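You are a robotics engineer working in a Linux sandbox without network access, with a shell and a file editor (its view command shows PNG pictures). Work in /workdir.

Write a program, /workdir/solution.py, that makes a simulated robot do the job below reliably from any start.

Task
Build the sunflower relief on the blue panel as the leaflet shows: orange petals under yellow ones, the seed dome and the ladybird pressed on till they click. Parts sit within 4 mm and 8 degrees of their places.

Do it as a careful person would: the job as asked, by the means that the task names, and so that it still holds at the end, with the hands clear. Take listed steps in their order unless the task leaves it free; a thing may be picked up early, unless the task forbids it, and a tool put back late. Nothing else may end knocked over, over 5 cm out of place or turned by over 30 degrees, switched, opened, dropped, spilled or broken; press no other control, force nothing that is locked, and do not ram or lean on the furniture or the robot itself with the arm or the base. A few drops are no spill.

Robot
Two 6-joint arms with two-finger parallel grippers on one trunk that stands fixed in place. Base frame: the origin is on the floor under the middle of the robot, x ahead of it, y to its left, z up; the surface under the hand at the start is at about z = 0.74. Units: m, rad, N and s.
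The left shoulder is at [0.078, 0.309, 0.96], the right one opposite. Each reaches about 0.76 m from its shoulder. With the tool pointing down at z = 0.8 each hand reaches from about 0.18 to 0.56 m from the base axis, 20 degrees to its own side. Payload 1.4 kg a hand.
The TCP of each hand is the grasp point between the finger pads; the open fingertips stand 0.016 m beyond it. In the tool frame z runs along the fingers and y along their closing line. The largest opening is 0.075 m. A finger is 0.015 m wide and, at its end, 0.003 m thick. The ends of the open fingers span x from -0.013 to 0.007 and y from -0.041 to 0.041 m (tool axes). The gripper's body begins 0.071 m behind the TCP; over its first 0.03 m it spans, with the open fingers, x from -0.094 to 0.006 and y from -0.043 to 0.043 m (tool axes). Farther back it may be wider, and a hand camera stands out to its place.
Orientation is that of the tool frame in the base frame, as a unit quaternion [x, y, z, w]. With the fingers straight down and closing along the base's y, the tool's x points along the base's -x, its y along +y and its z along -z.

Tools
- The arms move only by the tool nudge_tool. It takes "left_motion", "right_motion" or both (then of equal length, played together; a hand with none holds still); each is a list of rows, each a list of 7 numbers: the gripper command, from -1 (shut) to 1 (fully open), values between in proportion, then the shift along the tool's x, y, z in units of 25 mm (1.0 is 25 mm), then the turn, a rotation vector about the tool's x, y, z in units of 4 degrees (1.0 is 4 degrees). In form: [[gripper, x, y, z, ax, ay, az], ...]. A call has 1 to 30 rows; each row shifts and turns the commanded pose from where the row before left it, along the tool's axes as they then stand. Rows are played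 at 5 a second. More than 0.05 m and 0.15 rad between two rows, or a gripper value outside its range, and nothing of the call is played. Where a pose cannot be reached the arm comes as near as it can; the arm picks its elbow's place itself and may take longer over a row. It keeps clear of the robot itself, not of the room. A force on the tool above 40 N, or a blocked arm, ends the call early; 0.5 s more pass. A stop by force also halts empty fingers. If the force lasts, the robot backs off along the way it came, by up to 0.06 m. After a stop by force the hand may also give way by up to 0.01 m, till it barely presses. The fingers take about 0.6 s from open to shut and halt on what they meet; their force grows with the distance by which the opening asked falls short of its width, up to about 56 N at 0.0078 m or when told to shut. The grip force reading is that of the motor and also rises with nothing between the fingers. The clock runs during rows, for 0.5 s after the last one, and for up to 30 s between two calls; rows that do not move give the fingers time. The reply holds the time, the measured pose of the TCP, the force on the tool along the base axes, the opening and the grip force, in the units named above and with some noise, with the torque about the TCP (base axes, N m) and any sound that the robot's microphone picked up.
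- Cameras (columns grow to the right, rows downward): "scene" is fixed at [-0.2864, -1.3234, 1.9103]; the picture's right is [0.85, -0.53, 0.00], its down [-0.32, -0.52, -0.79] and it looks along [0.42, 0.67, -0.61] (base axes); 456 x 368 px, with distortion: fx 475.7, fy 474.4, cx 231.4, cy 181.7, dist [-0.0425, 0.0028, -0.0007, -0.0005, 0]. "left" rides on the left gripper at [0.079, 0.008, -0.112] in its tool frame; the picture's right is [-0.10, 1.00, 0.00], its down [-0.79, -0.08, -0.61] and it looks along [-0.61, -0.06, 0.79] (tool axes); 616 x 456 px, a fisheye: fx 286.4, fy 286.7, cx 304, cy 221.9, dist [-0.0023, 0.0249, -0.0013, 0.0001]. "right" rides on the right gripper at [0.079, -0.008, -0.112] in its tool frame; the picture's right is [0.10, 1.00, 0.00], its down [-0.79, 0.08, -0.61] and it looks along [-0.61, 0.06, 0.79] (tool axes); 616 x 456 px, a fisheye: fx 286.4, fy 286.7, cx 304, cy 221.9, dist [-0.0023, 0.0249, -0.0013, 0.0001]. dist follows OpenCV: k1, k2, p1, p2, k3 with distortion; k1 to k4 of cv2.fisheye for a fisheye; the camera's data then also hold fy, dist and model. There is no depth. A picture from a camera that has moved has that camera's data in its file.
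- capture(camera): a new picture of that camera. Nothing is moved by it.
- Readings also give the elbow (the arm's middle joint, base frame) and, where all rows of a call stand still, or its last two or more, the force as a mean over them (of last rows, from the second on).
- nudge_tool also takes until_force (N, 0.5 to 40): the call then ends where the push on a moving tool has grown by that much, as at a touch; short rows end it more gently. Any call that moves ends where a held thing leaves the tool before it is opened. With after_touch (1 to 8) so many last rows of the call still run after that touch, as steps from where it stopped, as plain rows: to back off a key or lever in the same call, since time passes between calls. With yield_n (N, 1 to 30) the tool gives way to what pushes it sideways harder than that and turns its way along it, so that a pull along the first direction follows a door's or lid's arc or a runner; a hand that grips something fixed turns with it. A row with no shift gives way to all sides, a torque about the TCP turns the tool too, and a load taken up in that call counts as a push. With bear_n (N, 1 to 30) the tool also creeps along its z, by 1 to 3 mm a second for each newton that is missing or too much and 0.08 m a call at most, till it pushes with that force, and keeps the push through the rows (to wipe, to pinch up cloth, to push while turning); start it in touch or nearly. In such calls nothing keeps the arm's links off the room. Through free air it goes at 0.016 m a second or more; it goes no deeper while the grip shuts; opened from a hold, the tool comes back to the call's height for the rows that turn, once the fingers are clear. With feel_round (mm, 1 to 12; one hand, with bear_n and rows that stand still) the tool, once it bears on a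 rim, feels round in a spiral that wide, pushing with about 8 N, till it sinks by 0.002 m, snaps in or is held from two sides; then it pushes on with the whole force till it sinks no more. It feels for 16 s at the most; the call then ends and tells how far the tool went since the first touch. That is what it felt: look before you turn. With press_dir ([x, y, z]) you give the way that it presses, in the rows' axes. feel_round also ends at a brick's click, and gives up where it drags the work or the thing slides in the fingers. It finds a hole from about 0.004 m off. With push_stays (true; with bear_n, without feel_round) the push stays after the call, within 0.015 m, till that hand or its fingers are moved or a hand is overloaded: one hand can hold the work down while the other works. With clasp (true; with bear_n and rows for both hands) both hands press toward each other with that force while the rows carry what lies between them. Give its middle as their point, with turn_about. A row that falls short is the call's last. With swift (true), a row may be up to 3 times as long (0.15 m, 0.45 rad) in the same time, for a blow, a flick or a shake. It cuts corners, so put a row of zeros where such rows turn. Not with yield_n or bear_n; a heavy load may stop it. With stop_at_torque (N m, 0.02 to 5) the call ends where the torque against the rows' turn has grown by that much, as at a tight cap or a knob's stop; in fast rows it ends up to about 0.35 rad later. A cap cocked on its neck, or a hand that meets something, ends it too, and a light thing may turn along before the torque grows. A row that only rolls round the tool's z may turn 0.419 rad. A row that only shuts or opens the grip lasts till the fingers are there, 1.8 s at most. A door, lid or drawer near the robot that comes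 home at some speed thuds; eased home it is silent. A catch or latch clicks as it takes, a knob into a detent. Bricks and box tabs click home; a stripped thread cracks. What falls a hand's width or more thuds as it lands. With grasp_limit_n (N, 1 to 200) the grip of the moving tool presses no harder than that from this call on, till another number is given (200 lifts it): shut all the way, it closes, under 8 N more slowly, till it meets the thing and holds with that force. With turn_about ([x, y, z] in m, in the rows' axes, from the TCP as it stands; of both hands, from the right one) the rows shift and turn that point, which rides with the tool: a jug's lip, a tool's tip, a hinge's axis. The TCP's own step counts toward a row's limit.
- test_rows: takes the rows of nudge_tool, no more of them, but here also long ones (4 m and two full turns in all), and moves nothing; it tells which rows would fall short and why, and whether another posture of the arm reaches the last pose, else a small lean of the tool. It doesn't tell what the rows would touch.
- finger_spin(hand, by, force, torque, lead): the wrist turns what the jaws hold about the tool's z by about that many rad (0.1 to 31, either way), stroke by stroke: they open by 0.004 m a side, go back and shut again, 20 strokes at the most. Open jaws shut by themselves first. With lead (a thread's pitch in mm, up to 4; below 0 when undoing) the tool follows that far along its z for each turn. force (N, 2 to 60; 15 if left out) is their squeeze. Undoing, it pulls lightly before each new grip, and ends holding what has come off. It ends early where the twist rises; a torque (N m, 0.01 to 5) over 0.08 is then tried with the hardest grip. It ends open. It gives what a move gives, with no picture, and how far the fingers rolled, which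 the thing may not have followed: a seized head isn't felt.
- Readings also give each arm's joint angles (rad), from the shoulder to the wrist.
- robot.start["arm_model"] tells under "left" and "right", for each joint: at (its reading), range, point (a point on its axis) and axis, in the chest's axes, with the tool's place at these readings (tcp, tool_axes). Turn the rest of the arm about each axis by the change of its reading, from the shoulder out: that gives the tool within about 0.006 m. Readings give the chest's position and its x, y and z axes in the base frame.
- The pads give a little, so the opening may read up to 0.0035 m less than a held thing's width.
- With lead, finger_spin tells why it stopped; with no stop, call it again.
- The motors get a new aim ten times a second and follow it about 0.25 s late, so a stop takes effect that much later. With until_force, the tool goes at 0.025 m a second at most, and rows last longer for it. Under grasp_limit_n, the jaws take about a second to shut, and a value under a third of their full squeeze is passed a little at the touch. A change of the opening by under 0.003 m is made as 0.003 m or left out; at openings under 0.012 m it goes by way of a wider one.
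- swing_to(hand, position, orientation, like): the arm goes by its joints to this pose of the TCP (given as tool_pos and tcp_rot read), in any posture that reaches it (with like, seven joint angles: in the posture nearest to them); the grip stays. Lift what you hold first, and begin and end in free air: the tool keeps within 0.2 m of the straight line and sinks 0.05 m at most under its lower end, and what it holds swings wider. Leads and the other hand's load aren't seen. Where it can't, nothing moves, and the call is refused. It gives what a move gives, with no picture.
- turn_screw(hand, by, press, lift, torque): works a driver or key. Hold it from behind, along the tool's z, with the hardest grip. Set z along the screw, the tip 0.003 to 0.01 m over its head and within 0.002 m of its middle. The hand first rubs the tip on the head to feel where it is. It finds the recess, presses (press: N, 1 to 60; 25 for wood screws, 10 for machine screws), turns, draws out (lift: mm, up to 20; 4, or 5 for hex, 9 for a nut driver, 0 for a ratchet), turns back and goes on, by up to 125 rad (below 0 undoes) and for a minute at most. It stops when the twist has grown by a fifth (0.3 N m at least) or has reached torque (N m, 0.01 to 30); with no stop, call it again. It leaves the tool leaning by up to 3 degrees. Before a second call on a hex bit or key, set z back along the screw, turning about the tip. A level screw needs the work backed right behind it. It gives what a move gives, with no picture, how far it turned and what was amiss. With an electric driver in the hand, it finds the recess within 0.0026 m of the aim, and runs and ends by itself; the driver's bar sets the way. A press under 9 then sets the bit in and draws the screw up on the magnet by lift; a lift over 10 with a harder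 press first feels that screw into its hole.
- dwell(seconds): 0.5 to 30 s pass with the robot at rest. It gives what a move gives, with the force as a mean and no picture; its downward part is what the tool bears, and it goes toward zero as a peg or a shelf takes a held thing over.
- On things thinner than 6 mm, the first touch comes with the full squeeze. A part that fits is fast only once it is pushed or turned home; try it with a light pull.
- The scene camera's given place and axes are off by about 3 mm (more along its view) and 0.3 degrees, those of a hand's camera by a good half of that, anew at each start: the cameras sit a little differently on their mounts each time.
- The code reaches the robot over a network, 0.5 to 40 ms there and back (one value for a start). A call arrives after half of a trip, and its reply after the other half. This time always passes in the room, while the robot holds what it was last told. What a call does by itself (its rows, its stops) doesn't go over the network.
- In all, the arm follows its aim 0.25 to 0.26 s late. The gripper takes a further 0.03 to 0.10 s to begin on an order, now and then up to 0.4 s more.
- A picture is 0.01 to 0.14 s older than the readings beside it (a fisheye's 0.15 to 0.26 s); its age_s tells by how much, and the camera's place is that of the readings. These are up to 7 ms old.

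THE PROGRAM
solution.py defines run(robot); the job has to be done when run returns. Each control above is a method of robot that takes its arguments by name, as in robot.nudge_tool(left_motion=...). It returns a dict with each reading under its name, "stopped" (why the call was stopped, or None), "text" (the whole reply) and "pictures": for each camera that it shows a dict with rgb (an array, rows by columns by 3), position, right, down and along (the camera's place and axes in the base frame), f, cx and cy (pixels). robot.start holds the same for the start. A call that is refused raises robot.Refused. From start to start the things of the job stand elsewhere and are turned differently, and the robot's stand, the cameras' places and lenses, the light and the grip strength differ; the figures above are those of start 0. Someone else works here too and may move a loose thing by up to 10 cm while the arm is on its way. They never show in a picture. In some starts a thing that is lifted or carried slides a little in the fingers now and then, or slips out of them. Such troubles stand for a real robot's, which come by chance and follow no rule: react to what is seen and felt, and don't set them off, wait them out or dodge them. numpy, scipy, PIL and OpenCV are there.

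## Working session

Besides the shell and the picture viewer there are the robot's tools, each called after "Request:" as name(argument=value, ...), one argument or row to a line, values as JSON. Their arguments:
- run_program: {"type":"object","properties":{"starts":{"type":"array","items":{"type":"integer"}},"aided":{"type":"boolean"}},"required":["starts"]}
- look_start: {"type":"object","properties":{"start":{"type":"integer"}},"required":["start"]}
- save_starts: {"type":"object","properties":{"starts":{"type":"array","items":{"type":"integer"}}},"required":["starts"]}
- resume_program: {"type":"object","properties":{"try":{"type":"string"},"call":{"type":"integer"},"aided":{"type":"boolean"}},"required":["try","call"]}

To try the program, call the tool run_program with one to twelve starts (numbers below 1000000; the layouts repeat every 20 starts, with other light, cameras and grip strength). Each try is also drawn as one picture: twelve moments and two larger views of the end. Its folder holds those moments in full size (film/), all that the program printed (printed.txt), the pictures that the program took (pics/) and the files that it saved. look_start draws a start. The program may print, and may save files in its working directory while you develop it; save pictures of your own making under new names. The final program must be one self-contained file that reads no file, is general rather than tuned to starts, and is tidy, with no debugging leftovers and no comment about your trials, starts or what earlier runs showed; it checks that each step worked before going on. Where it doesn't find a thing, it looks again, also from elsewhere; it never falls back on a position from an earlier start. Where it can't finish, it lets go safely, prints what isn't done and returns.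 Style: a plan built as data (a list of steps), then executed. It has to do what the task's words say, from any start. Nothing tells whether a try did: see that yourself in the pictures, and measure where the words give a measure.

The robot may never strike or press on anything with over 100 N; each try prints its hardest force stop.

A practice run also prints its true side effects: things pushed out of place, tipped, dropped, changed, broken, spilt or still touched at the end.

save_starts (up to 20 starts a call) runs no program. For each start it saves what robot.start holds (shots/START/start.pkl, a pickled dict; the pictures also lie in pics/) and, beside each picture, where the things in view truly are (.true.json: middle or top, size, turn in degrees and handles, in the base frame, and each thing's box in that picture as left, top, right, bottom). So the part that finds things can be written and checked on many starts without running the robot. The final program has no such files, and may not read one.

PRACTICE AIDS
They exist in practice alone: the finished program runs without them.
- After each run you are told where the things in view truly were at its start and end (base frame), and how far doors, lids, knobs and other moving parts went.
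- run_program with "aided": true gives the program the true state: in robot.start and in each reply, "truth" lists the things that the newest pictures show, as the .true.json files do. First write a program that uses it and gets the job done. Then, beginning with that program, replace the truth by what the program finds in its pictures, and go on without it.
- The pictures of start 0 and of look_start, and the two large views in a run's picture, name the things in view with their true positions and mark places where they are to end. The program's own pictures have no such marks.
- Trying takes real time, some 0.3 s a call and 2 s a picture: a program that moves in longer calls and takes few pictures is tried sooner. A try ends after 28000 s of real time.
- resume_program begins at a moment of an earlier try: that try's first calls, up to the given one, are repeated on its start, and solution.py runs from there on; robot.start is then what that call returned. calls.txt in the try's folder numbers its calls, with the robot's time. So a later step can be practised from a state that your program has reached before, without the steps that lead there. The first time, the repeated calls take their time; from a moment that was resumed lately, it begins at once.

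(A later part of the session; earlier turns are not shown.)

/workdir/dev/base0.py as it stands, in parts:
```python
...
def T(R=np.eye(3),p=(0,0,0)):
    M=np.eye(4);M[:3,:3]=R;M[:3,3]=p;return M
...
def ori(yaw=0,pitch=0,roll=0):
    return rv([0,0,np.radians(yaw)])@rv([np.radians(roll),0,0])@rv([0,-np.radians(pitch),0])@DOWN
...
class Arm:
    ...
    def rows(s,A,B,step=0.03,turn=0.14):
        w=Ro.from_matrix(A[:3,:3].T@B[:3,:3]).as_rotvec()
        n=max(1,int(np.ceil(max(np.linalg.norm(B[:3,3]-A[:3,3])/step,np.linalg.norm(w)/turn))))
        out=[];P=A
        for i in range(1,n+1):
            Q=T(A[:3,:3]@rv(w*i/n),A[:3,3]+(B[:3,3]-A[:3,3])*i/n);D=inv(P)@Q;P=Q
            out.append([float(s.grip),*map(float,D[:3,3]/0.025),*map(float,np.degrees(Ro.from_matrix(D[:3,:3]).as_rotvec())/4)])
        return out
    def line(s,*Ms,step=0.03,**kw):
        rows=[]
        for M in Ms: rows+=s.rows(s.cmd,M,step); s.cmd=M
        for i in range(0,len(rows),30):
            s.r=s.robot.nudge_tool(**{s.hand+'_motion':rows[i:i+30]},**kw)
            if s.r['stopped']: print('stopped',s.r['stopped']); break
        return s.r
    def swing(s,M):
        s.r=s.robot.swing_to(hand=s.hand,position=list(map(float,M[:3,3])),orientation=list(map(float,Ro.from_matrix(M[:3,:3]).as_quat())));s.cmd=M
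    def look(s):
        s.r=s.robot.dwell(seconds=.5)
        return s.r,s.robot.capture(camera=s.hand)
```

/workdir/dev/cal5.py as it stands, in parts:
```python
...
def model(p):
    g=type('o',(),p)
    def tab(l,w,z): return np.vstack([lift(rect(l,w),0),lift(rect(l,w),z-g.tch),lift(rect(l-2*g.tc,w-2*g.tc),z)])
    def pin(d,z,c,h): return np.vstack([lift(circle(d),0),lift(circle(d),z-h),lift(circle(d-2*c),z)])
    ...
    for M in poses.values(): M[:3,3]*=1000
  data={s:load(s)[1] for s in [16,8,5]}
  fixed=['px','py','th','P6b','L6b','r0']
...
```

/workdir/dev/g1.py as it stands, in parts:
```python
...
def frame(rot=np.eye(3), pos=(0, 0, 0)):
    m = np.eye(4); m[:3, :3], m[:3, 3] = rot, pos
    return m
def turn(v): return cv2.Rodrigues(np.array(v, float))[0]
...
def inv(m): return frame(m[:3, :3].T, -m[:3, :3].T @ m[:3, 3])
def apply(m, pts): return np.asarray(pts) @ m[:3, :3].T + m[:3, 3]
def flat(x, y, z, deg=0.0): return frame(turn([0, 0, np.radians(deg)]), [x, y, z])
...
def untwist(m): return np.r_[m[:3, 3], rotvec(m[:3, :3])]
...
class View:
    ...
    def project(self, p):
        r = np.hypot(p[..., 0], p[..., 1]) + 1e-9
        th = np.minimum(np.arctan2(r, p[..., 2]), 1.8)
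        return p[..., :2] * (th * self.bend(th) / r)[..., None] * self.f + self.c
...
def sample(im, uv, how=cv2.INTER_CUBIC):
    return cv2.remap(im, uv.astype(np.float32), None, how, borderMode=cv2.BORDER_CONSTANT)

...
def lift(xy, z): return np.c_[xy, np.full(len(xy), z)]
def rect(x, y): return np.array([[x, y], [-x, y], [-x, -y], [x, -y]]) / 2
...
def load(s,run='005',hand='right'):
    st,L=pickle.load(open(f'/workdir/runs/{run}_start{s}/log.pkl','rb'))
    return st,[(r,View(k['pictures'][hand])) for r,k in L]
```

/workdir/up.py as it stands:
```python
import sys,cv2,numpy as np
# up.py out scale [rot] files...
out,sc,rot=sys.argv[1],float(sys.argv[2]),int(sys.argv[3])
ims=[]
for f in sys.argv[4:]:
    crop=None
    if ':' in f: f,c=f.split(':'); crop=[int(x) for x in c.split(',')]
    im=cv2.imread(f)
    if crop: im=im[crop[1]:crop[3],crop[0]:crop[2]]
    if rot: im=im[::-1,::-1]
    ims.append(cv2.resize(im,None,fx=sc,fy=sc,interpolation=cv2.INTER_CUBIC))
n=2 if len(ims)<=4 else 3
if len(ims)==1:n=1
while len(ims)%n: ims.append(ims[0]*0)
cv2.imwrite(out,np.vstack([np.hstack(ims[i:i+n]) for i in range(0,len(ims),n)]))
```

View /workdir/v/a.png

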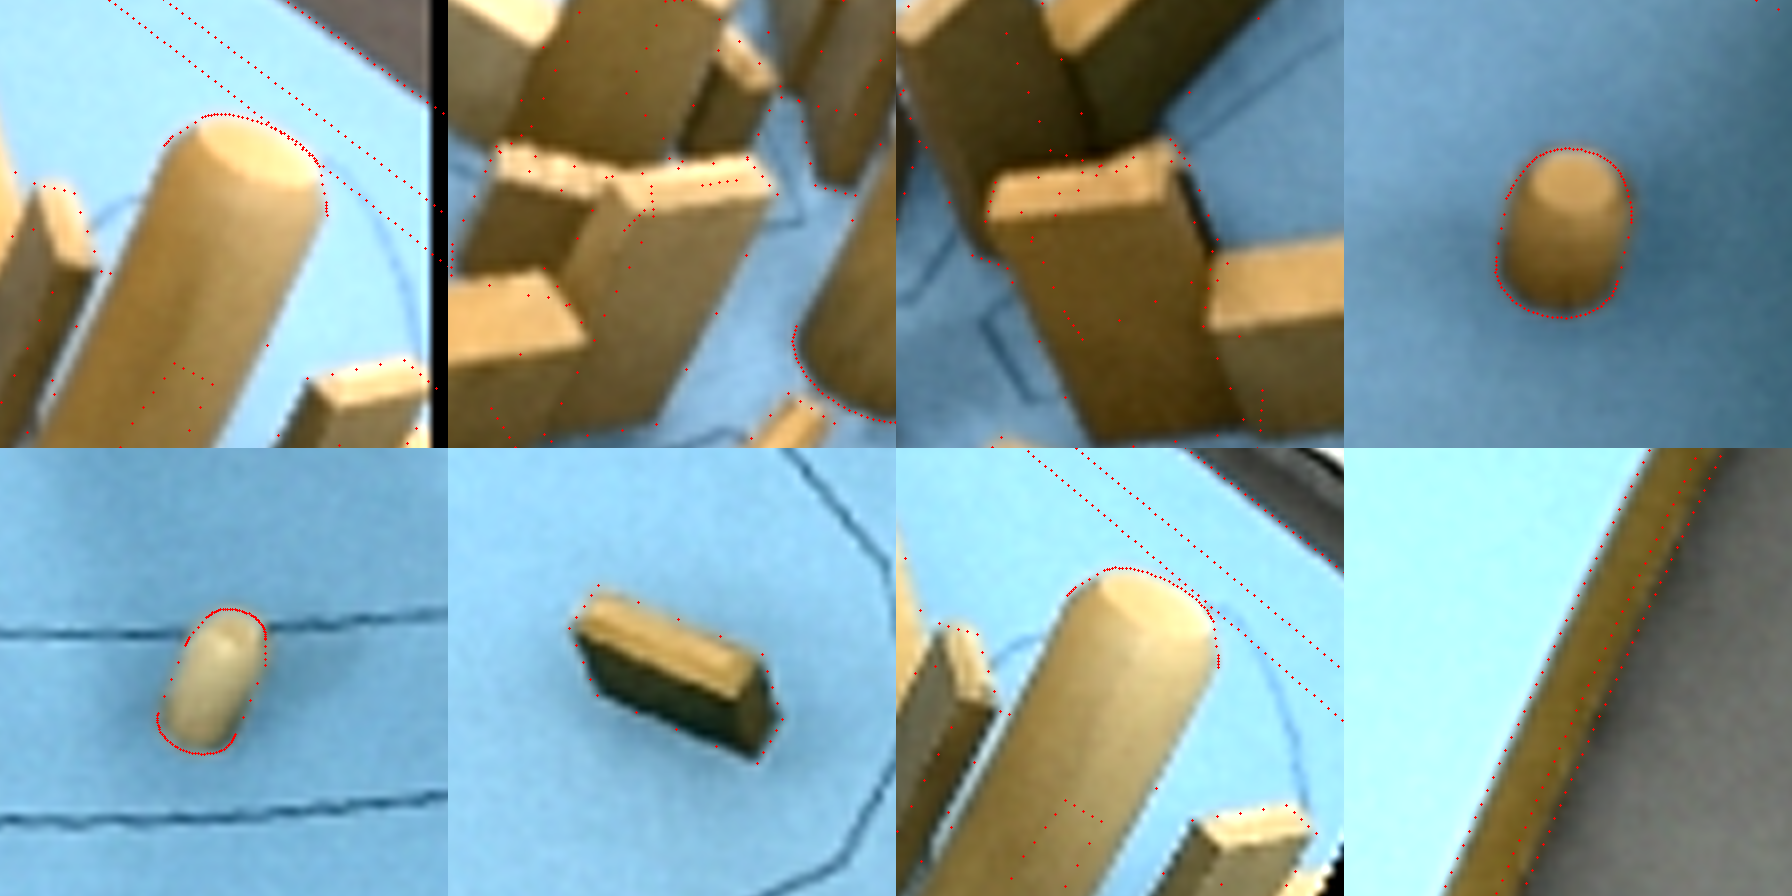

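```bash
cd /workdir/dev; sed -i 's/rect(l-2\*g.tc,w-2\*g.tc)/rect(l-2*g.tcl,w-2*g.tc)/' cal5.py; python3 - <<'E'
import pickle
par,poses=pickle.load(open('cal5.pkl','rb')); par.update(tc=.8,tcl=.6,tch=1.,tz=8,yz=17,lz=8); pickle.dump((par,poses),open('cal5.pkl','wb'))
E
sed -i 's/for s in \[16,8,5\]}/for s in [16,8,5,6]}/' cal5.py;  python3 cal5.py "[5,3,2,2,2,2,2,2,2,2]" | tail -2
cat > armcal.py <<'E'
from g1 import *
par,poses=pickle.load(open('cal5.pkl','rb'))
import json
def chain(m,q):
    M=np.eye(4);out=[]
    for a,p,q0,qi in zip(m['axis'],m['point'],m['at'],q):
        p=np.array(p)*1e3+[0,0,960]; out.append((M[:3,:3]@a,apply(M,p)))
        R=turn(np.array(a)*(qi-q0)); M=M@frame(R,p-R@p)
    del out[2]
    return np.array([o[0] for o in out]),np.array([o[1] for o in out])
def tool(r,h='right'): return frame(Rotation.from_quat(r[h+'_tcp_rot']).as_matrix(),np.array(r[h+'_tool_pos'])*1e3)
if __name__=='__main__':
  for s in [16,8,5,6]:
    st,L=load(s); tr=[t for t in st['truth'] if 'panel' in t['name']][0]
    P0=flat(tr['centre'][0]*1e3,tr['centre'][1]*1e3,752,tr['yaw']+90)
    m=st['arm_model']['right']; rows=[]
    for i,(r,v) in enumerate(L):
        ax,pt=chain(m,r['right_joint angles']); Tl=tool(r)
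        C=P0@inv(poses[s,i]); E=untwist(inv(v.read)@C)
        Rc=v.read[:3,:3]; J=np.c_[np.cross(ax,v.read[:3,3]-pt)@Rc,ax@Rc].T
        com=apply(Tl,[-30,0,-110]); g=np.array([0,0,-9.8e-3])
        masses=[(1.0,(pt[1]+pt[2])/2,2),(1.0,(pt[2]+pt[3])/2,3),(.4,pt[3],3),(.4,pt[4],4),(1.,com,6)]
        tau=np.array([sum(ms*ax[j]@np.cross(c-pt[j],g) for ms,c,n in masses if j<n) for j in range(6)])
        Pj=np.array([np.r_[e@Rc,0,0,0] for e in np.eye(3)]+[np.r_[np.cross([0,0,1],v.read[:3,3]-P0[:3,3])@Rc,Rc[2]]]).T
        rows.append((E,J,tau,Pj,np.delete(r['right_joint angles'],2)))
    W=np.r_[1,1,1,150,150,150]
    for name in ['off','off+sag','off+sag+sign','off+sag+gain','off+sag+sign+gain']:
        A=[];b=[]
        for E,J,tau,Pj,q in rows:
            cols=[J,np.eye(6),Pj]; sg=[.03]*6+[2]*3+[.004]*3+[.5,.5,.3,.01]
            if 'sag' in name: cols.append(J*tau); sg+=[.01]*6
            if 'sign' in name: cols.append(J*np.tanh(tau/.05)); sg+=[.01]*6
            if 'gain' in name: cols.append(J*(q-[.2,.6,1.7,.8,1.57,0])); sg+=[.01]*6
            A.append(np.hstack(cols)*W[:,None]); b.append(E*W)
        A=np.vstack(A);b=np.concatenate(b); x=np.linalg.solve(A.T@A+np.diag(.25/np.array(sg)**2),A.T@b); e=(b-A@x).reshape(-1,6)/W
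        print(s,name,e[:,:3].std(0),np.degrees(e[:,3:].std(0)),'| off',np.degrees(x[:6]),'mount',x[6:9],np.degrees(x[9:12]),'|',np.degrees(x[16:]))
E
python3 armcal.py
```

```text
9 [  0.19   0.11   0.09 398.72 254.35 126.21] 0.0378597848514384
{'cx': 50.2, 'cy': 0.02, 'px': 310.0, 'py': 220.0, 'th': 8.0, 'tr': 23.02, 'tl': 10.17, 'tw': 3.1, 'tz': 7.91, 'tc': 1.0, 'tch': 0.41, 'yz': 16.96, 'r0': 28.0, 'r1': 61.99, 'rw': 5.91, 'rz': 9.13, 'pd': 10.17, 'pz': 34.55, 'pc': 1.2, 'pch': 1.84, 'l1x': -124.04, 'l1y': 25.72, 'l1a': 80.06, 'l2x': -111.45, 'l2y': -25.37, 'l2a': -75.83, 'll': 10.15, 'lw': 3.14, 'lz': 8.11, 's1x': -132.5, 's1y': 2.17, 's2x': -33.36, 's2y': -2.1, 'sd': 4.13, 'sz': 7.21, 'sc': 0.49, 'sch': 1.82, 'bx': -47.88, 'by': -75.06, 'bd': 6.11, 'bz': 6.84, 'bc': 0.54, 'bch': 1.92, 'b1': 0.21, 'b2': -0.17, 's0': -149.28, 's1': -16.89, 'sa': 2.93, 'sw': 12.74, 'P0a': 13.04, 'P0b': 4.18, 'P1a': 39.59, 'P1b': 13.36, 'P2a': 52.02, 'P2b': 15.4, 'P3a': 63.99, 'P3b': 14.55, 'P4a': 76.07, 'P4b': 10.56, 'P5a': 86.64, 'P5b': 5.28, 'P6a': 93.83, 'P6b': 0.0, 'L0a': -11.94, 'L0b': 5.13, 'L1a': -5.87, 'L1b': 13.26, 'L2a': 5.08, 'L2b': 19.68, 'L3a': 19.07, 'L3b': 21.13, 'L4a': 32.91, 'L4b': 17.7, 'L5a': 47.18, 'L5b': 10.53, 'L6a': 62.01, 'L6b': 0.0, 'tcl': 0.2}
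16 off [1.04 0.66 0.74] [0.22 0.2  0.23] | off [-0.55  0.41  0.03  2.82  0.01 -2.12] mount [-1.2   1.87  5.37] [0.13 0.11 0.07] | []
16 off+sag [1.02 0.62 0.65] [0.17 0.19 0.22] | off [-0.55  0.55 -0.59  2.87 -0.   -2.1 ] mount [-1.22  1.27  5.87] [0.13 0.1  0.06] | [ 0.   -0.02  0.11  0.38  0.59  0.06]
16 off+sag+sign [0.99 0.62 0.63] [0.17 0.16 0.21] | off [-0.55  0.54 -0.6   2.88  0.   -2.11] mount [-1.18  1.19  5.92] [0.13 0.13 0.08] | [ 0.   -0.03  0.12  0.21 -0.92  0.05  0.    0.06 -0.07  0.1   0.3   0.93]
16 off+sag+gain [1.01 0.78 0.51] [0.17 0.14 0.34] | off [-0.54  1.49 -1.2   2.97  0.01 -2.15] mount [-1.21  1.33  5.75] [0.11 0.11 0.08] | [ 0.   -0.08  0.13  0.62  0.26  0.08 -0.63  0.45  0.13  0.39 -0.14  0.  ]
16 off+sag+sign+gain [0.98 0.76 0.54] [0.18 0.11 0.32] | off [-0.54  1.24 -1.29  2.9   0.02 -2.16] mount [-1.14  1.31  5.58] [0.22 0.15 0.1 ] | [ 0.   -0.07  0.17  0.33 -0.54  0.07  0.    0.14 -0.14  0.15  0.35  1.36 -0.65  0.33  0.2   0.37  0.41  0.02]
8 off [0.78 0.83 0.72] [0.26 0.2  0.24] | off [-0.32  0.01  0.57 -1.21 -0.83 -0.79] mount [-0.    3.26 -0.76] [-0.13  0.18  0.12] | []
8 off+sag [0.68 0.72 0.58] [0.21 0.2  0.22] | off [-0.33 -1.14  0.82 -0.91 -0.86 -0.77] mount [-0.07  2.16  0.18] [-0.16  0.16  0.1 ] | [ 0.    0.09 -0.06  0.59  0.59  0.03]
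8 off+sag+sign [0.69 0.72 0.54] [0.21 0.19 0.21] | off [-0.33 -1.    0.72 -0.94 -0.85 -0.78] mount [0.   2.17 0.18] [-0.17  0.19  0.12] | [ 0.    0.08 -0.06  0.33 -0.14  0.02  0.   -0.11  0.08  0.15  0.14  0.49]
8 off+sag+gain [0.68 0.63 0.53] [0.2  0.21 0.21] | off [-0.37  0.71  0.12 -0.92 -0.85 -0.76] mount [-0.07  2.02  0.42] [-0.22  0.16  0.1 ] | [ 0.   -0.11  0.11  0.49 -0.01  0.03  0.14  1.66  0.09 -0.   -0.36  0.02]
8 off+sag+sign+gain [0.68 0.63 0.51] [0.2 0.2 0.2] | off [-0.38  0.6   0.03 -0.95 -0.84 -0.76] mount [-0.01  2.03  0.39] [-0.21  0.19  0.12] | [ 0.   -0.1   0.12  0.2  -0.37  0.02  0.    0.07  0.    0.14  0.11  0.49  0.13  1.62  0.11 -0.06 -0.24  0.02]
5 off [0.53 0.59 0.51] [0.2  0.15 0.16] | off [-0.29 -0.15  0.58 -1.24 -1.27 -1.73] mount [ 1.01  1.77 -1.34] [ 0.03  0.03 -0.07] | []
5 off+sag [0.49 0.52 0.38] [0.16 0.14 0.14] | off [-0.3  -0.9   0.55 -1.04 -1.28 -1.71] mount [ 1.02  0.96 -0.67] [ 0.02  0.02 -0.08] | [ 0.    0.06 -0.    0.45  0.5   0.02]
5 off+sag+sign [0.5  0.51 0.32] [0.15 0.11 0.14] | off [-0.3  -0.78  0.45 -1.07 -1.27 -1.72] mount [ 1.05  0.92 -0.64] [ 0.01  0.04 -0.06] | [ 0.    0.05  0.    0.27 -0.48  0.01  0.   -0.09  0.05  0.13  0.2   0.22]
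5 off+sag+gain [0.49 0.47 0.38] [0.15 0.15 0.12] | off [-0.3  -0.15  0.52 -1.04 -1.28 -1.7 ] mount [ 1.01  0.82 -0.52] [-0.04  0.01 -0.08] | [ 0.   -0.02  0.03  0.42 -0.08  0.01  0.13  0.73 -0.04 -0.04 -0.35 -0.03]
5 off+sag+sign+gain [0.5  0.46 0.35] [0.15 0.12 0.12] | off [-0.3  -0.19  0.31 -1.08 -1.27 -1.71] mount [ 1.05  0.8  -0.59] [ 0.01  0.04 -0.07] | [ 0.   -0.02  0.06  0.2  -0.5   0.01  0.   -0.02  0.03  0.12  0.19  0.16  0.13  0.69  0.   -0.09 -0.05 -0.03]
6 off [1.05 0.67 0.77] [0.24 0.2  0.23] | off [-1.67  0.1   0.61  2.08 -0.62  3.98] mount [ 1.32  1.12 -2.98] [-0.05  0.23  0.19] | []
6 off+sag [1.01 0.58 0.69] [0.18 0.19 0.22] | off [-1.67 -0.28  0.57  2.27 -0.64  3.99] mount [ 1.28  0.18 -2.26] [-0.07  0.21  0.18] | [ 0.    0.03 -0.02  0.59  0.65  0.01]
6 off+sag+sign [1.01 0.59 0.68] [0.18 0.16 0.21] | off [-1.67 -0.22  0.47  2.27 -0.63  3.97] mount [ 1.34  0.15 -2.22] [-0.08  0.24  0.2 ] | [ 0.    0.03 -0.02  0.46 -0.46  0.01  0.   -0.02  0.05  0.08  0.22  0.11]
6 off+sag+gain [0.96 0.71 0.57] [0.17 0.14 0.33] | off [-1.54  0.85 -0.41  2.45 -0.61  3.94] mount [ 1.27  0.32 -2.27] [-0.1   0.23  0.2 ] | [ 0.   -0.04  0.05  0.65  0.22  0.01 -0.69  0.63  0.24  0.22 -0.23  0.05]
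6 off+sag+sign+gain [0.96 0.71 0.58] [0.18 0.12 0.32] | off [-1.55  0.71 -0.48  2.42 -0.62  3.93] mount [ 1.33  0.31 -2.36] [-0.05  0.26  0.22] | [ 0.   -0.04  0.07  0.48 -0.39  0.01  0.    0.08 -0.05  0.08  0.23  0.23 -0.69  0.57  0.27  0.19  0.1   0.04]
```

```bash
cd /workdir/dev; cat > parts1.py <<'E'
from g1 import *
par,poses=pickle.load(open('cal5.pkl','rb'))
tiles=[]
def tile(v,M,w=(45,25),sc=7):
    gx,gy=np.meshgrid(np.arange(-w[0],w[0],1/sc),np.arange(w[1],-w[1],-1/sc)); return np.clip(sample(v.rgb,v.project(apply(M,np.stack([gx,gy,0*gx],-1))))*1.3,0,255).astype(np.uint8)[...,::-1].copy()
best={}
for s in [16,8,5,6]:
    st,L=load(s); tr=[t for t in st['truth'] if 'panel' in t['name']][0]
    P0=flat(tr['centre'][0]*1e3,tr['centre'][1]*1e3,752,tr['yaw']+90)
    for t in st['truth']:
        if 'panel' in t['name']: continue
        for i,(r,v) in enumerate(L):
            M=poses[s,i]@inv(P0)@flat(t['centre'][0]*1e3,t['centre'][1]*1e3,749,t['yaw']+90*('stem' in t['name']))
            uv=v.project(apply(M,lift(rect(t['size'][0]*1e3 if 'stem' not in t['name'] else 130,25),0)))
            if sample(v.free,uv[None],0).min()>0: best.setdefault(t['name'],[]).append((np.linalg.norm(M[:3,3])**2/abs(inv(M)[2,3]),s,i,M,v))
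for k,b in best.items():
    b.sort(key=lambda x:x[0]); print(k,[(round(x[0]),x[1],x[2]) for x in b[:4]])
rows=[np.hstack([tile(x[4],x[3]) for x in best[k][:3]]) for k in ['yellow petal','orange petal','green leaf']]
rows.append(np.hstack([tile(x[4],x[3],(67.5,15)) for x in best['flower stem'][:2]]))
cv2.imwrite('../v/a.png',np.vstack(rows))
E
python3 parts1.py
```

```text
orange petal [(183, 6, 39), (183, 5, 39), (205, 16, 40), (258, 5, 39)]
yellow petal [(191, 16, 41), (207, 5, 38), (215, 8, 38), (219, 16, 39)]
green leaf [(206, 5, 36), (225, 16, 35), (228, 8, 34), (250, 16, 37)]
flower stem [(212, 8, 36), (297, 5, 3), (301, 5, 4), (312, 6, 3)]
```

View /workdir/v/a.png

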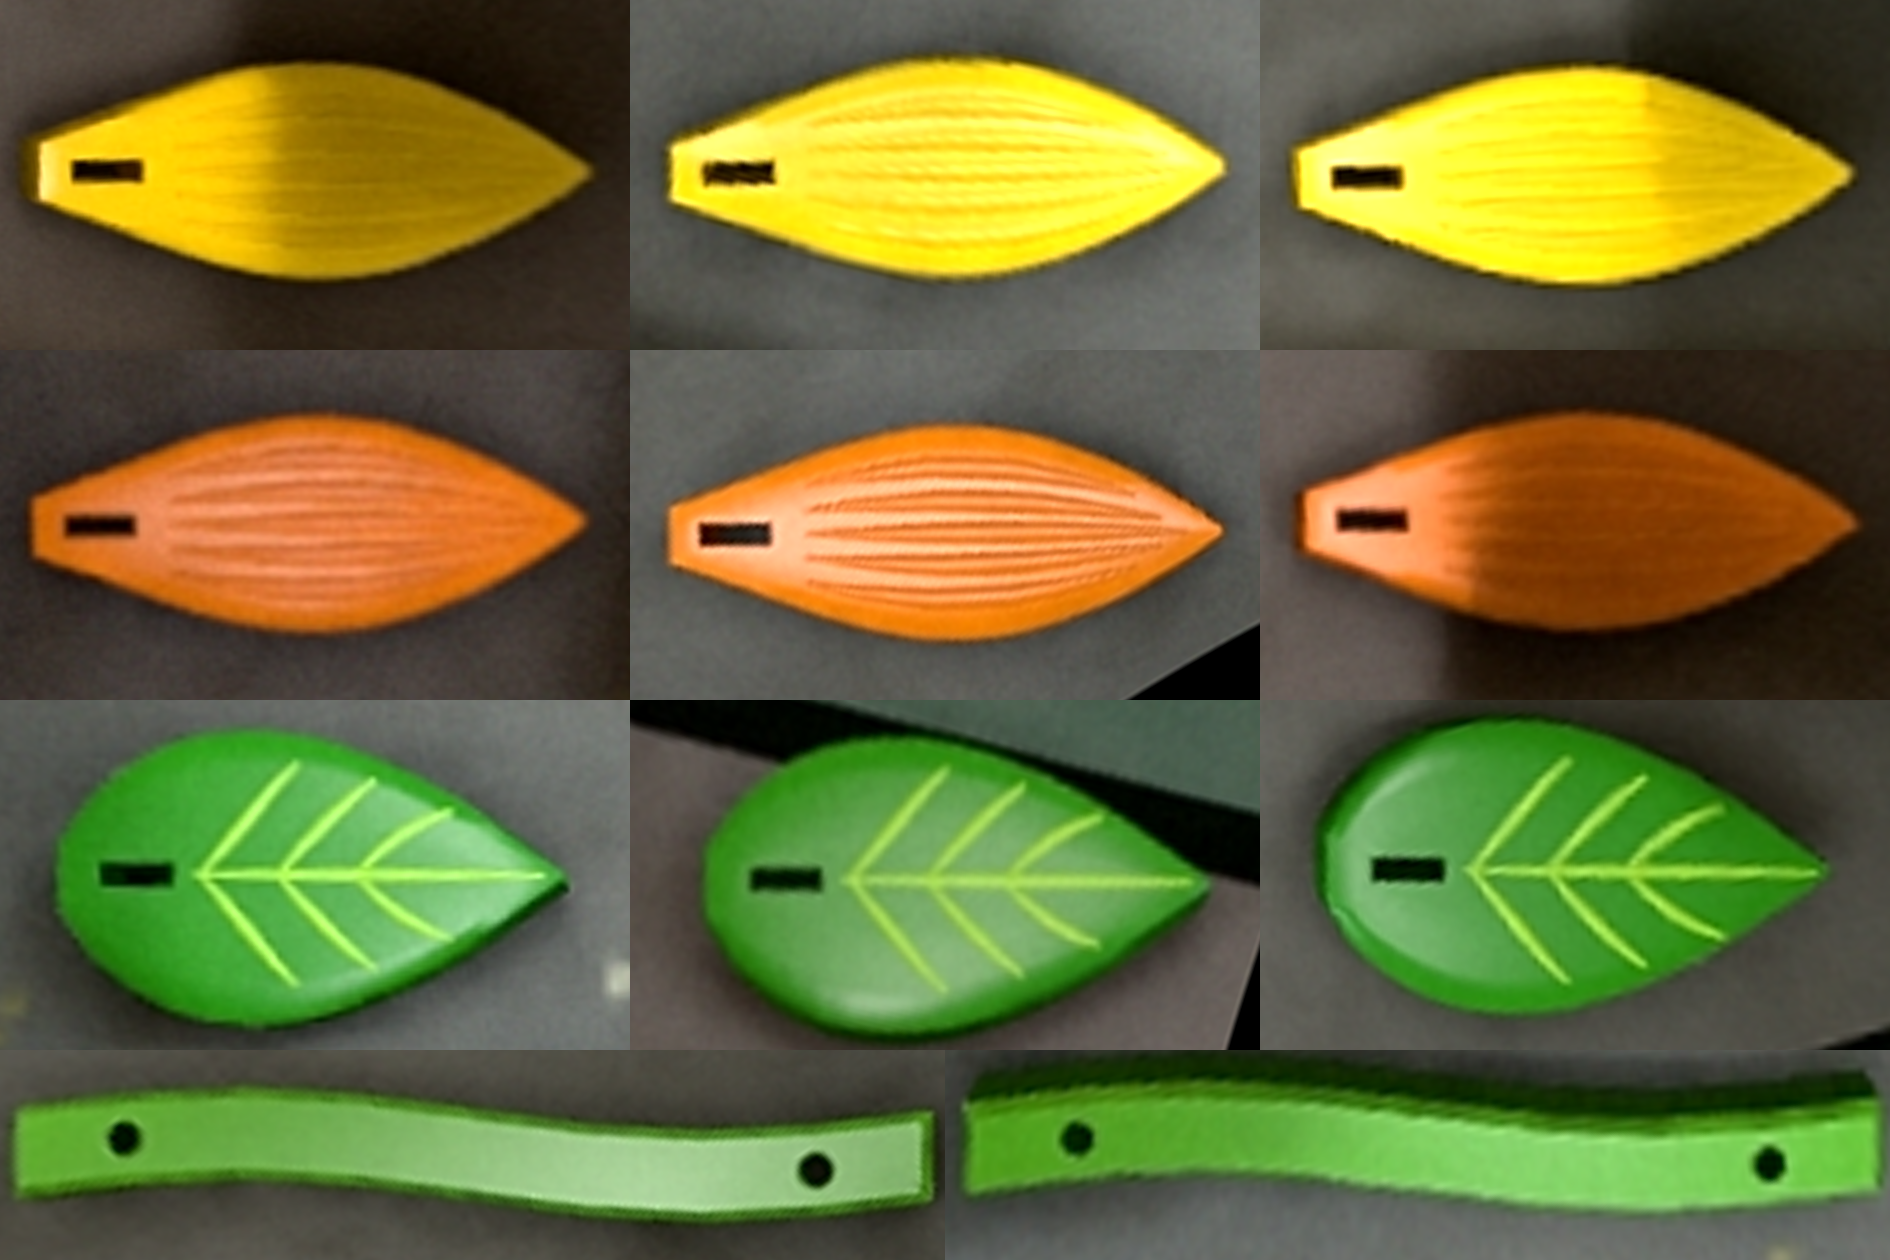

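```bash
cd /workdir; cat dev/base0.py > solution.py; cat >> solution.py <<'E'
def run(robot):
    log=[]; 
    tr=[t for t in robot.start['truth'] if 'panel' in t['name']][0]
    c=np.array(tr['centre'])
    A=Arm(robot,'right');B=Arm(robot,'left')
    B.swing(T(ori(),[0.25,0.35,0.95]))
    A.swing(T(ori(),[c[0]-0.08,c[1]+0.02,0.84]))
    for g in [1,.6,.2,-.2,-.6,-1]:
        A.grip=g; A.line(A.cmd); log.append(A.look()); print(g,A.r['right_width'],A.r['right_grasp_force'],A.r['time'])
    A.grip=0; A.line(A.cmd)
    A.swing(T(ori(),[0.35,-0.05,0.88]))
    for yaw,p in [(-90,(0.35,0.03,0.93)),(-90,(0.35,0.0,0.95))]:
        try:
            B.swing(T(ori(yaw,45),p)); log.append(B.look())
        except Exception as e: print(e)
    B.swing(T(ori(-90,45),(0.35,0.1,0.95)))
    A.swing(T(ori(90),[0.35,-0.05,0.88]))
    B.swing(T(ori(-90,45),(0.35,0.03,0.93))); log.append(B.look())
    B.swing(T(ori(),[0.25,0.35,0.95]))
    A.grip=-1
    A.swing(T(ori(),[c[0]-0.05,c[1]+0.07,0.83]))
    A.line(T(ori(),[c[0]-0.05,c[1]+0.07,0.79]))
    def show(t): 
        r=A.r; print(t,r['time'],r['stopped'],(A.cmd[:3,3]*1e3).round(1),(np.array(r['right_tool_pos'])*1e3).round(1),r.get('right_mean force',r['right_ft_force']),r['right_torque'])
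    for k in range(16):
        M=A.cmd.copy();M[2,3]-=0.003;A.line(M); log.append(A.look()); show(k)
        if A.r['right_mean force'][2]>25: break
    for k in range(5):
        M=A.cmd.copy();M[1,3]+=0.002;A.line(M); log.append(A.look()); show('y')
    A.line(T(ori(),[c[0]-0.05,c[1]+0.07,0.79])); show('up')
    A.line(T(ori(),[c[0]-0.05,c[1]+0.07,0.74]),step=.003,until_force=4); show('until');print(A.r['text']); log.append(A.look()); show('dw')
    A.r=robot.nudge_tool(right_motion=[[-1,0,0,0,0,0,0]]*10,bear_n=10); print(A.r['text']); log.append(A.look()); show('dw')
    A.r=robot.nudge_tool(right_motion=[[-1,0,0,-1,0,0,0]]); show('up25')
    pickle.dump((robot.start,log),open('log.pkl','wb'))
E
```

```text
(no output)
```

Request:
run_program(
  starts=[5],
  aided=true,
)

```text
start 5: the program crashed; ended at 19 s after 28 calls; force stops 0; side effects: none; picture: runs/006_start5/film.png
truly, at the start (base frame, m): blue relief panel middle [0.389, -0.234, 0.763], turned -91.0 degrees; orange petal middle [0.252, -0.041, 0.744], turned -112.0 degrees; orange petal middle [0.558, 0.19, 0.744], turned 151.0 degrees; orange petal middle [0.251, 0.2, 0.744], turned 159.0 degrees; orange petal middle [0.259, 0.045, 0.745], turned -2.0 degrees; orange petal middle [0.457, -0.006, 0.745], turned 177.0 degrees; orange petal middle [0.408, 0.104, 0.744], turned -173.0 degrees; yellow petal middle [0.357, 0.043, 0.744], turned 5.0 degrees; yellow petal middle [0.239, 0.117, 0.744], turned 13.0 degrees; yellow petal middle [0.353, -0.056, 0.744], turned 110.0 degrees; yellow petal middle [0.43, 0.175, 0.744], turned 167.0 degrees; yellow petal middle [0.442, -0.088, 0.744], turned 1.0 degrees; yellow petal middle [0.569, 0.061, 0.744], turned -61.0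 degrees; green leaf middle [0.276, -0.464, 0.744], turned -14.0 degrees; green leaf middle [0.304, -0.534, 0.744], turned 178.0 degrees; flower stem middle [0.266, -0.382, 0.744], turned -96.0 degrees
truly, at the end (base frame, m): blue relief panel middle [0.389, -0.234, 0.763], turned -91.0 degrees; orange petal middle [0.252, -0.041, 0.744], turned -112.0 degrees; orange petal middle [0.558, 0.19, 0.744], turned 151.0 degrees; orange petal middle [0.251, 0.2, 0.744], turned 159.0 degrees; orange petal middle [0.259, 0.045, 0.745], turned -2.0 degrees; orange petal middle [0.457, -0.006, 0.745], turned 177.0 degrees; orange petal middle [0.408, 0.104, 0.744], turned -173.0 degrees; yellow petal middle [0.357, 0.043, 0.744], turned 5.0 degrees; yellow petal middle [0.239, 0.117, 0.744], turned 13.0 degrees; yellow petal middle [0.353, -0.056, 0.744], turned 110.0 degrees; yellow petal middle [0.43, 0.175, 0.744], turned 167.0 degrees; yellow petal middle [0.442, -0.088, 0.744], turned 1.0 degrees; yellow petal middle [0.569, 0.061, 0.744], turned -61.0 degrees; green leaf middle [0.276, -0.464, 0.744], turned -14.0 degrees; green leaf middle [0.304, -0.534, 0.744], turned 178.0 degrees; flower stem middle [0.266, -0.382, 0.744], turned -96.0 degrees
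1 0.0749 0.0 4.0
0.6 0.0601 0.0 6.0
0.2 0.0449 0.1 7.9
-0.2 0.03 0.1 9.8
-0.6 0.0148 0.0 11.7
-1 0.0 46.0 13.7
it found no way there; nothing moved
Traceback (most recent call last):
  File "solution.py", line 72, in run
    A.swing(T(ori(90),[0.35,-0.05,0.88]))
    ~~~~~~~^^^^^^^^^^^^^^^^^^^^^^^^^^^^^^
  File "solution.py", line 52, in swing
    s.r=s.robot.swing_to(hand=s.hand,position=list(map(float,M[:3,3])),orientation=list(map(float,Ro.from_matrix(M[:3,:3]).as_quat())));s.cmd=M
        ~~~~~~~~~~~~~~~~^^^^^^^^^^^^^^^^^^^^^^^^^^^^^^^^^^^^^^^^^^^^^^^^^^^^^^^^^^^^^^^^^^^^^^^^^^^^^^^^^^^^^^^^^^^^^^^^^^^^^^^^^^^^^^^
Refused: it found no way there; nothing moved
```

```bash
cd /workdir; grep -v '^left_\|^chest\|elbow\|joint' runs/006_start5/printed.txt | cut -c1-300; python3 - <<'E'
import pickle,cv2
st,L=pickle.load(open('runs/006_start5/log.pkl','rb'))
for i,(r,k) in enumerate(L): cv2.imwrite(f'v/e{i}.png',list(k['pictures'].values())[0]['rgb'][...,::-1])
E
python3 up.py v/a.png 1.5 1 v/e0.png:100,100,510,400 v/e3.png:100,100,510,400 v/e5.png:100,100,510,400 v/e6.png:100,0,510,300 v/e7.png:100,0,510,300 v/e8.png:100,0,510,300
```

```text
1 0.0749 0.0 4.0
0.6 0.0601 0.0 6.0
0.2 0.0449 0.1 7.9
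-0.2 0.03 0.1 9.8
-0.6 0.0148 0.0 11.7
-1 0.0 46.0 13.7
it found no way there; nothing moved
Traceback (most recent call last):
  File "solution.py", line 72, in run
    A.swing(T(ori(90),[0.35,-0.05,0.88]))
    ~~~~~~~^^^^^^^^^^^^^^^^^^^^^^^^^^^^^^
  File "solution.py", line 52, in swing
    s.r=s.robot.swing_to(hand=s.hand,position=list(map(float,M[:3,3])),orientation=list(map(float,Ro.from_matrix(M[:3,:3]).as_quat())));s.cmd=M
        ~~~~~~~~~~~~~~~~^^^^^^^^^^^^^^^^^^^^^^^^^^^^^^^^^^^^^^^^^^^^^^^^^^^^^^^^^^^^^^^^^^^^^^^^^^^^^^^^^^^^^^^^^^^^^^^^^^^^^^^^^^^^^^^
Refused: it found no way there; nothing movedTraceback (most recent call last):
  File "<stdin>", line 2, in <module>
FileNotFoundError: [Errno 2] No such file or directory: 'runs/006_start5/log.pkl'
[ WARN:0@0.006] global loadsave.cpp:275 findDecoder imread_('v/e0.png'): can't open/read file: check file path/integrity
Traceback (most recent call last):
  File "/workdir/up.py", line 9, in <module>
    if crop: im=im[crop[1]:crop[3],crop[0]:crop[2]]
                ~~^^^^^^^^^^^^^^^^^^^^^^^^^^^^^^^^^
TypeError: 'NoneType' object is not subscriptable
```

View /workdir/v/a.png

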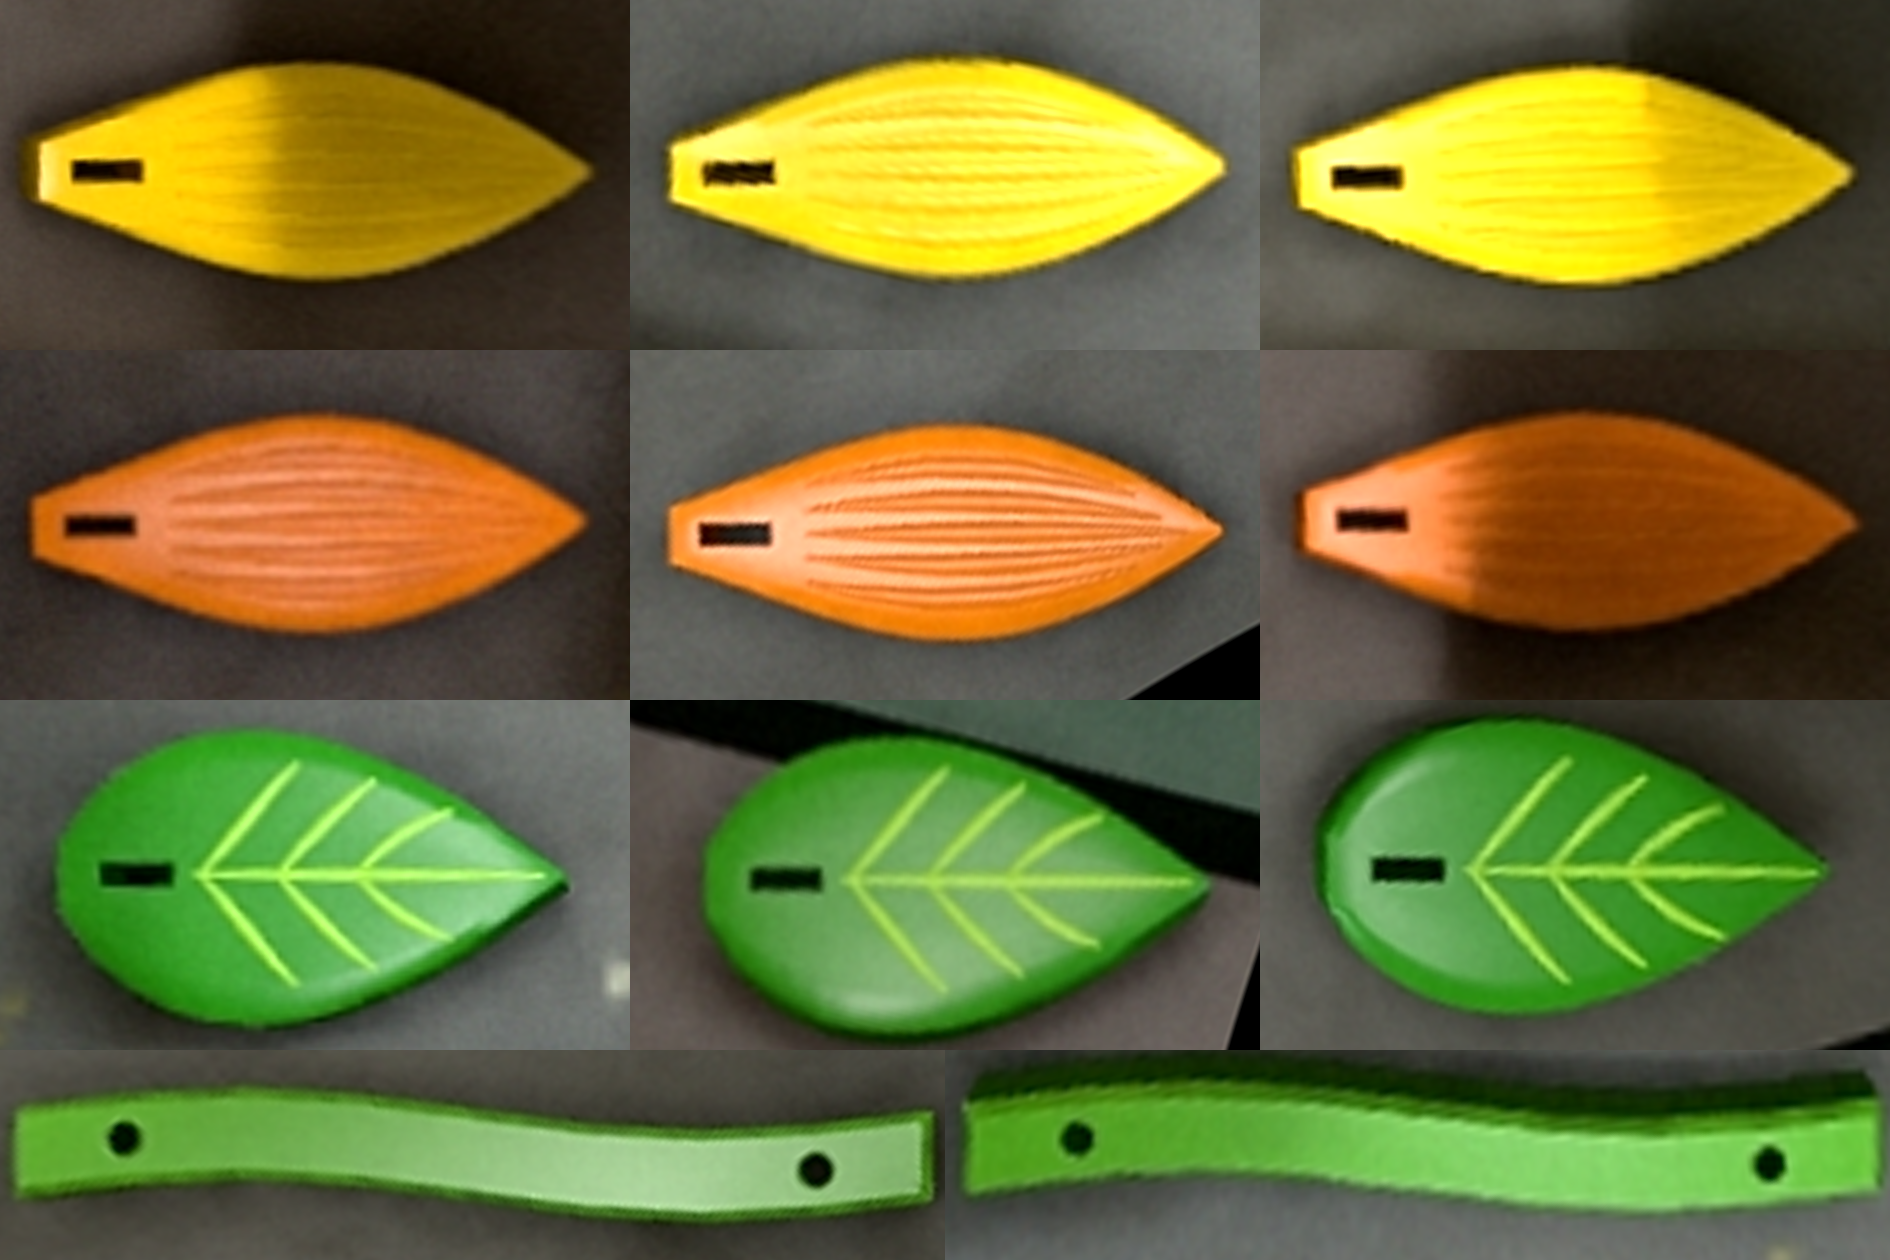

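```bash
cd /workdir; python3 - <<'E'
s=open('solution.py').read()
a=s.index("    A.swing(T(ori(),[0.35,-0.05,0.88]))"); b=s.index("    B.swing(T(ori(),[0.25,0.35,0.95]))\n    A.grip=-1")
s=s[:a]+"""    for ya in (0,80):
      A.swing(T(ori(ya),[0.35,-0.05,0.86]))
      for yaw,p in [(-90,(0.35,0.06,0.93)),(-90,(0.35,0.04,0.91)),(-80,(0.33,0.02,0.91))]:
        try:
            B.swing(T(ori(yaw,40),p)); log.append(B.look())
        except Exception as e: print(e)
      B.swing(T(ori(),[0.25,0.35,0.95]))
"""+s[b:]
open('solution.py','w').write(s)
E
```

```text
(no output)
```

Request:
run_program(
  starts=[5],
  aided=true,
)

```text
start 5: the program ran to its end; ended at 72 s after 111 calls; force stops 0; side effects: none; picture: runs/007_start5/film.png
truly, at the start (base frame, m): blue relief panel middle [0.389, -0.234, 0.763], turned -91.0 degrees; orange petal middle [0.252, -0.041, 0.744], turned -112.0 degrees; orange petal middle [0.558, 0.19, 0.744], turned 151.0 degrees; orange petal middle [0.251, 0.2, 0.744], turned 159.0 degrees; orange petal middle [0.259, 0.045, 0.745], turned -2.0 degrees; orange petal middle [0.457, -0.006, 0.745], turned 177.0 degrees; orange petal middle [0.408, 0.104, 0.744], turned -173.0 degrees; yellow petal middle [0.357, 0.043, 0.744], turned 5.0 degrees; yellow petal middle [0.239, 0.117, 0.744], turned 13.0 degrees; yellow petal middle [0.353, -0.056, 0.744], turned 110.0 degrees; yellow petal middle [0.43, 0.175, 0.744], turned 167.0 degrees; yellow petal middle [0.442, -0.088, 0.744], turned 1.0 degrees; yellow petal middle [0.569, 0.061, 0.744], turned -61.0 degrees; green leaf middle [0.276, -0.464, 0.744], turned -14.0 degrees; green leaf middle [0.304, -0.534, 0.744], turned 178.0 degrees; flower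 stem middle [0.266, -0.382, 0.744], turned -96.0 degrees
truly, at the end (base frame, m): blue relief panel middle [0.389, -0.234, 0.763], turned -91.0 degrees; orange petal middle [0.252, -0.041, 0.744], turned -112.0 degrees; orange petal middle [0.558, 0.19, 0.744], turned 151.0 degrees; orange petal middle [0.251, 0.2, 0.744], turned 159.0 degrees; orange petal middle [0.259, 0.045, 0.745], turned -2.0 degrees; orange petal middle [0.457, -0.006, 0.745], turned 177.0 degrees; orange petal middle [0.408, 0.104, 0.744], turned -173.0 degrees; yellow petal middle [0.357, 0.043, 0.744], turned 5.0 degrees; yellow petal middle [0.239, 0.117, 0.744], turned 13.0 degrees; yellow petal middle [0.353, -0.056, 0.744], turned 110.0 degrees; yellow petal middle [0.43, 0.175, 0.744], turned 167.0 degrees; yellow petal middle [0.442, -0.088, 0.744], turned 1.0 degrees; yellow petal middle [0.569, 0.061, 0.744], turned -61.0 degrees; green leaf middle [0.276, -0.464, 0.744], turned -14.0 degrees; green leaf middle [0.304, -0.534, 0.744], turned 178.0 degrees; flower stem middle [0.266, -0.382, 0.744], turned -96.0 degrees
pped in row 9 (right hand): the force on the tool changed by as much as was asked; the commanded pose now lies on the row's line, as far along as the tool got
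until 66.7 stopped in row 9 (right hand): the force on the tool changed by as much as was asked; the commanded pose now lies on the row's line, as far along as the tool got [ 339. -164.  740.] [ 338.9 -165.3  770.5] [0.4, -0.8, -0.1] [-0.04, -0.04, -0.01]
time: 66.7
left_tool_pos: [0.2508, 0.3499, 0.9489]
left_tcp_rot: [0.003, 1.0, -0.001, 0.001]
left_ft_force: [0.0, 0.1, 0.4]
left_torque: [-0.04, 0.01, -0.01]
left_width: 0.0749
left_grasp_force: 0.0
left_joint angles: [-0.209, -0.115, 0.0, 2.058, 1.197, 1.569, -0.215]
left_elbow: [0.0499, 0.298, 1.2221]
right_tool_pos: [0.3389, -0.1653, 0.7705]
right_tcp_rot: [0.0, 1.0, -0.006, 0.001]
right_ft_force: [0.4, -0.8, -0.1]
right_torque: [-0.04, -0.04, -0.01]
right_width: 0.0
right_grasp_force: 45.7
right_joint angles: [0.401, 0.578, 0.0, 1.974, 0.593, 1.583, 0.401]
right_elbow: [0.211, -0.236, 1.1809]
right joints allow a turn about the tool's z of: [1.571, -2.618]
chest position: [0.0001, 0.0002, 0.9598]
chest axes: [[1.0, 0.0, 0.0], [0.0, 1.0, 0.0], [0.0, 0.0, 1.0]]
stopped in row 9 (right hand): the force on the tool changed by as much as was asked; the commanded pose now lies on the row's line, as far along as the tool got
dw 67.7 None [ 339. -164.  740.] [ 339.  -165.4  770.4] [-0.21, 0.18, -0.29] [-0.03, -0.02, 0.02]
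time: 70.2
left_tool_pos: [0.2508, 0.3499, 0.9489]
left_tcp_rot: [0.003, 1.0, -0.001, 0.001]
left_ft_force: [-0.2, 0.8, 0.4]
left_mean force: [-0.05, -0.01, -0.01]
left_torque: [0.01, -0.02, 0.03]
left_width: 0.0749
left_grasp_force: 0.1
left_joint angles: [-0.209, -0.115, 0.0, 2.058, 1.199, 1.569, -0.215]
left_elbow: [0.0499, 0.298, 1.2221]
right_tool_pos: [0.3412, -0.164, 0.7669]
right_tcp_rot: [0.0, 1.0, -0.004, 0.006]
right_ft_force: [-1.7, -1.4, 12.5]
right_mean force: [-1.13, -0.58, 8.6]
right_torque: [-0.03, -0.02, 0.01]
right_width: 0.0
right_grasp_force: 45.8
right_joint angles: [0.401, 0.586, 0.0, 1.976, 0.571, 1.581, 0.401]
right_elbow: [0.2129, -0.2349, 1.1803]
right joints allow a turn about the tool's z of: [1.571, -2.618]
chest position: [0.0, 0.0002, 0.9598]
chest axes: [[1.0, 0.0, 0.0001], [0.0, 1.0, 0.0], [-0.0001, 0.0, 1.0]]
dw 71.2 None [ 339. -164.  740.] [ 341.1 -163.8  767. ] [-1.91, -1.22, 11.0] [-0.06, -0.01, -0.03]
up25 72.0 None [ 339. -164.  740.] [ 335.1 -166.9  772.2] [3.2, 1.7, -2.4] [0.01, -0.02, -0.01]
```

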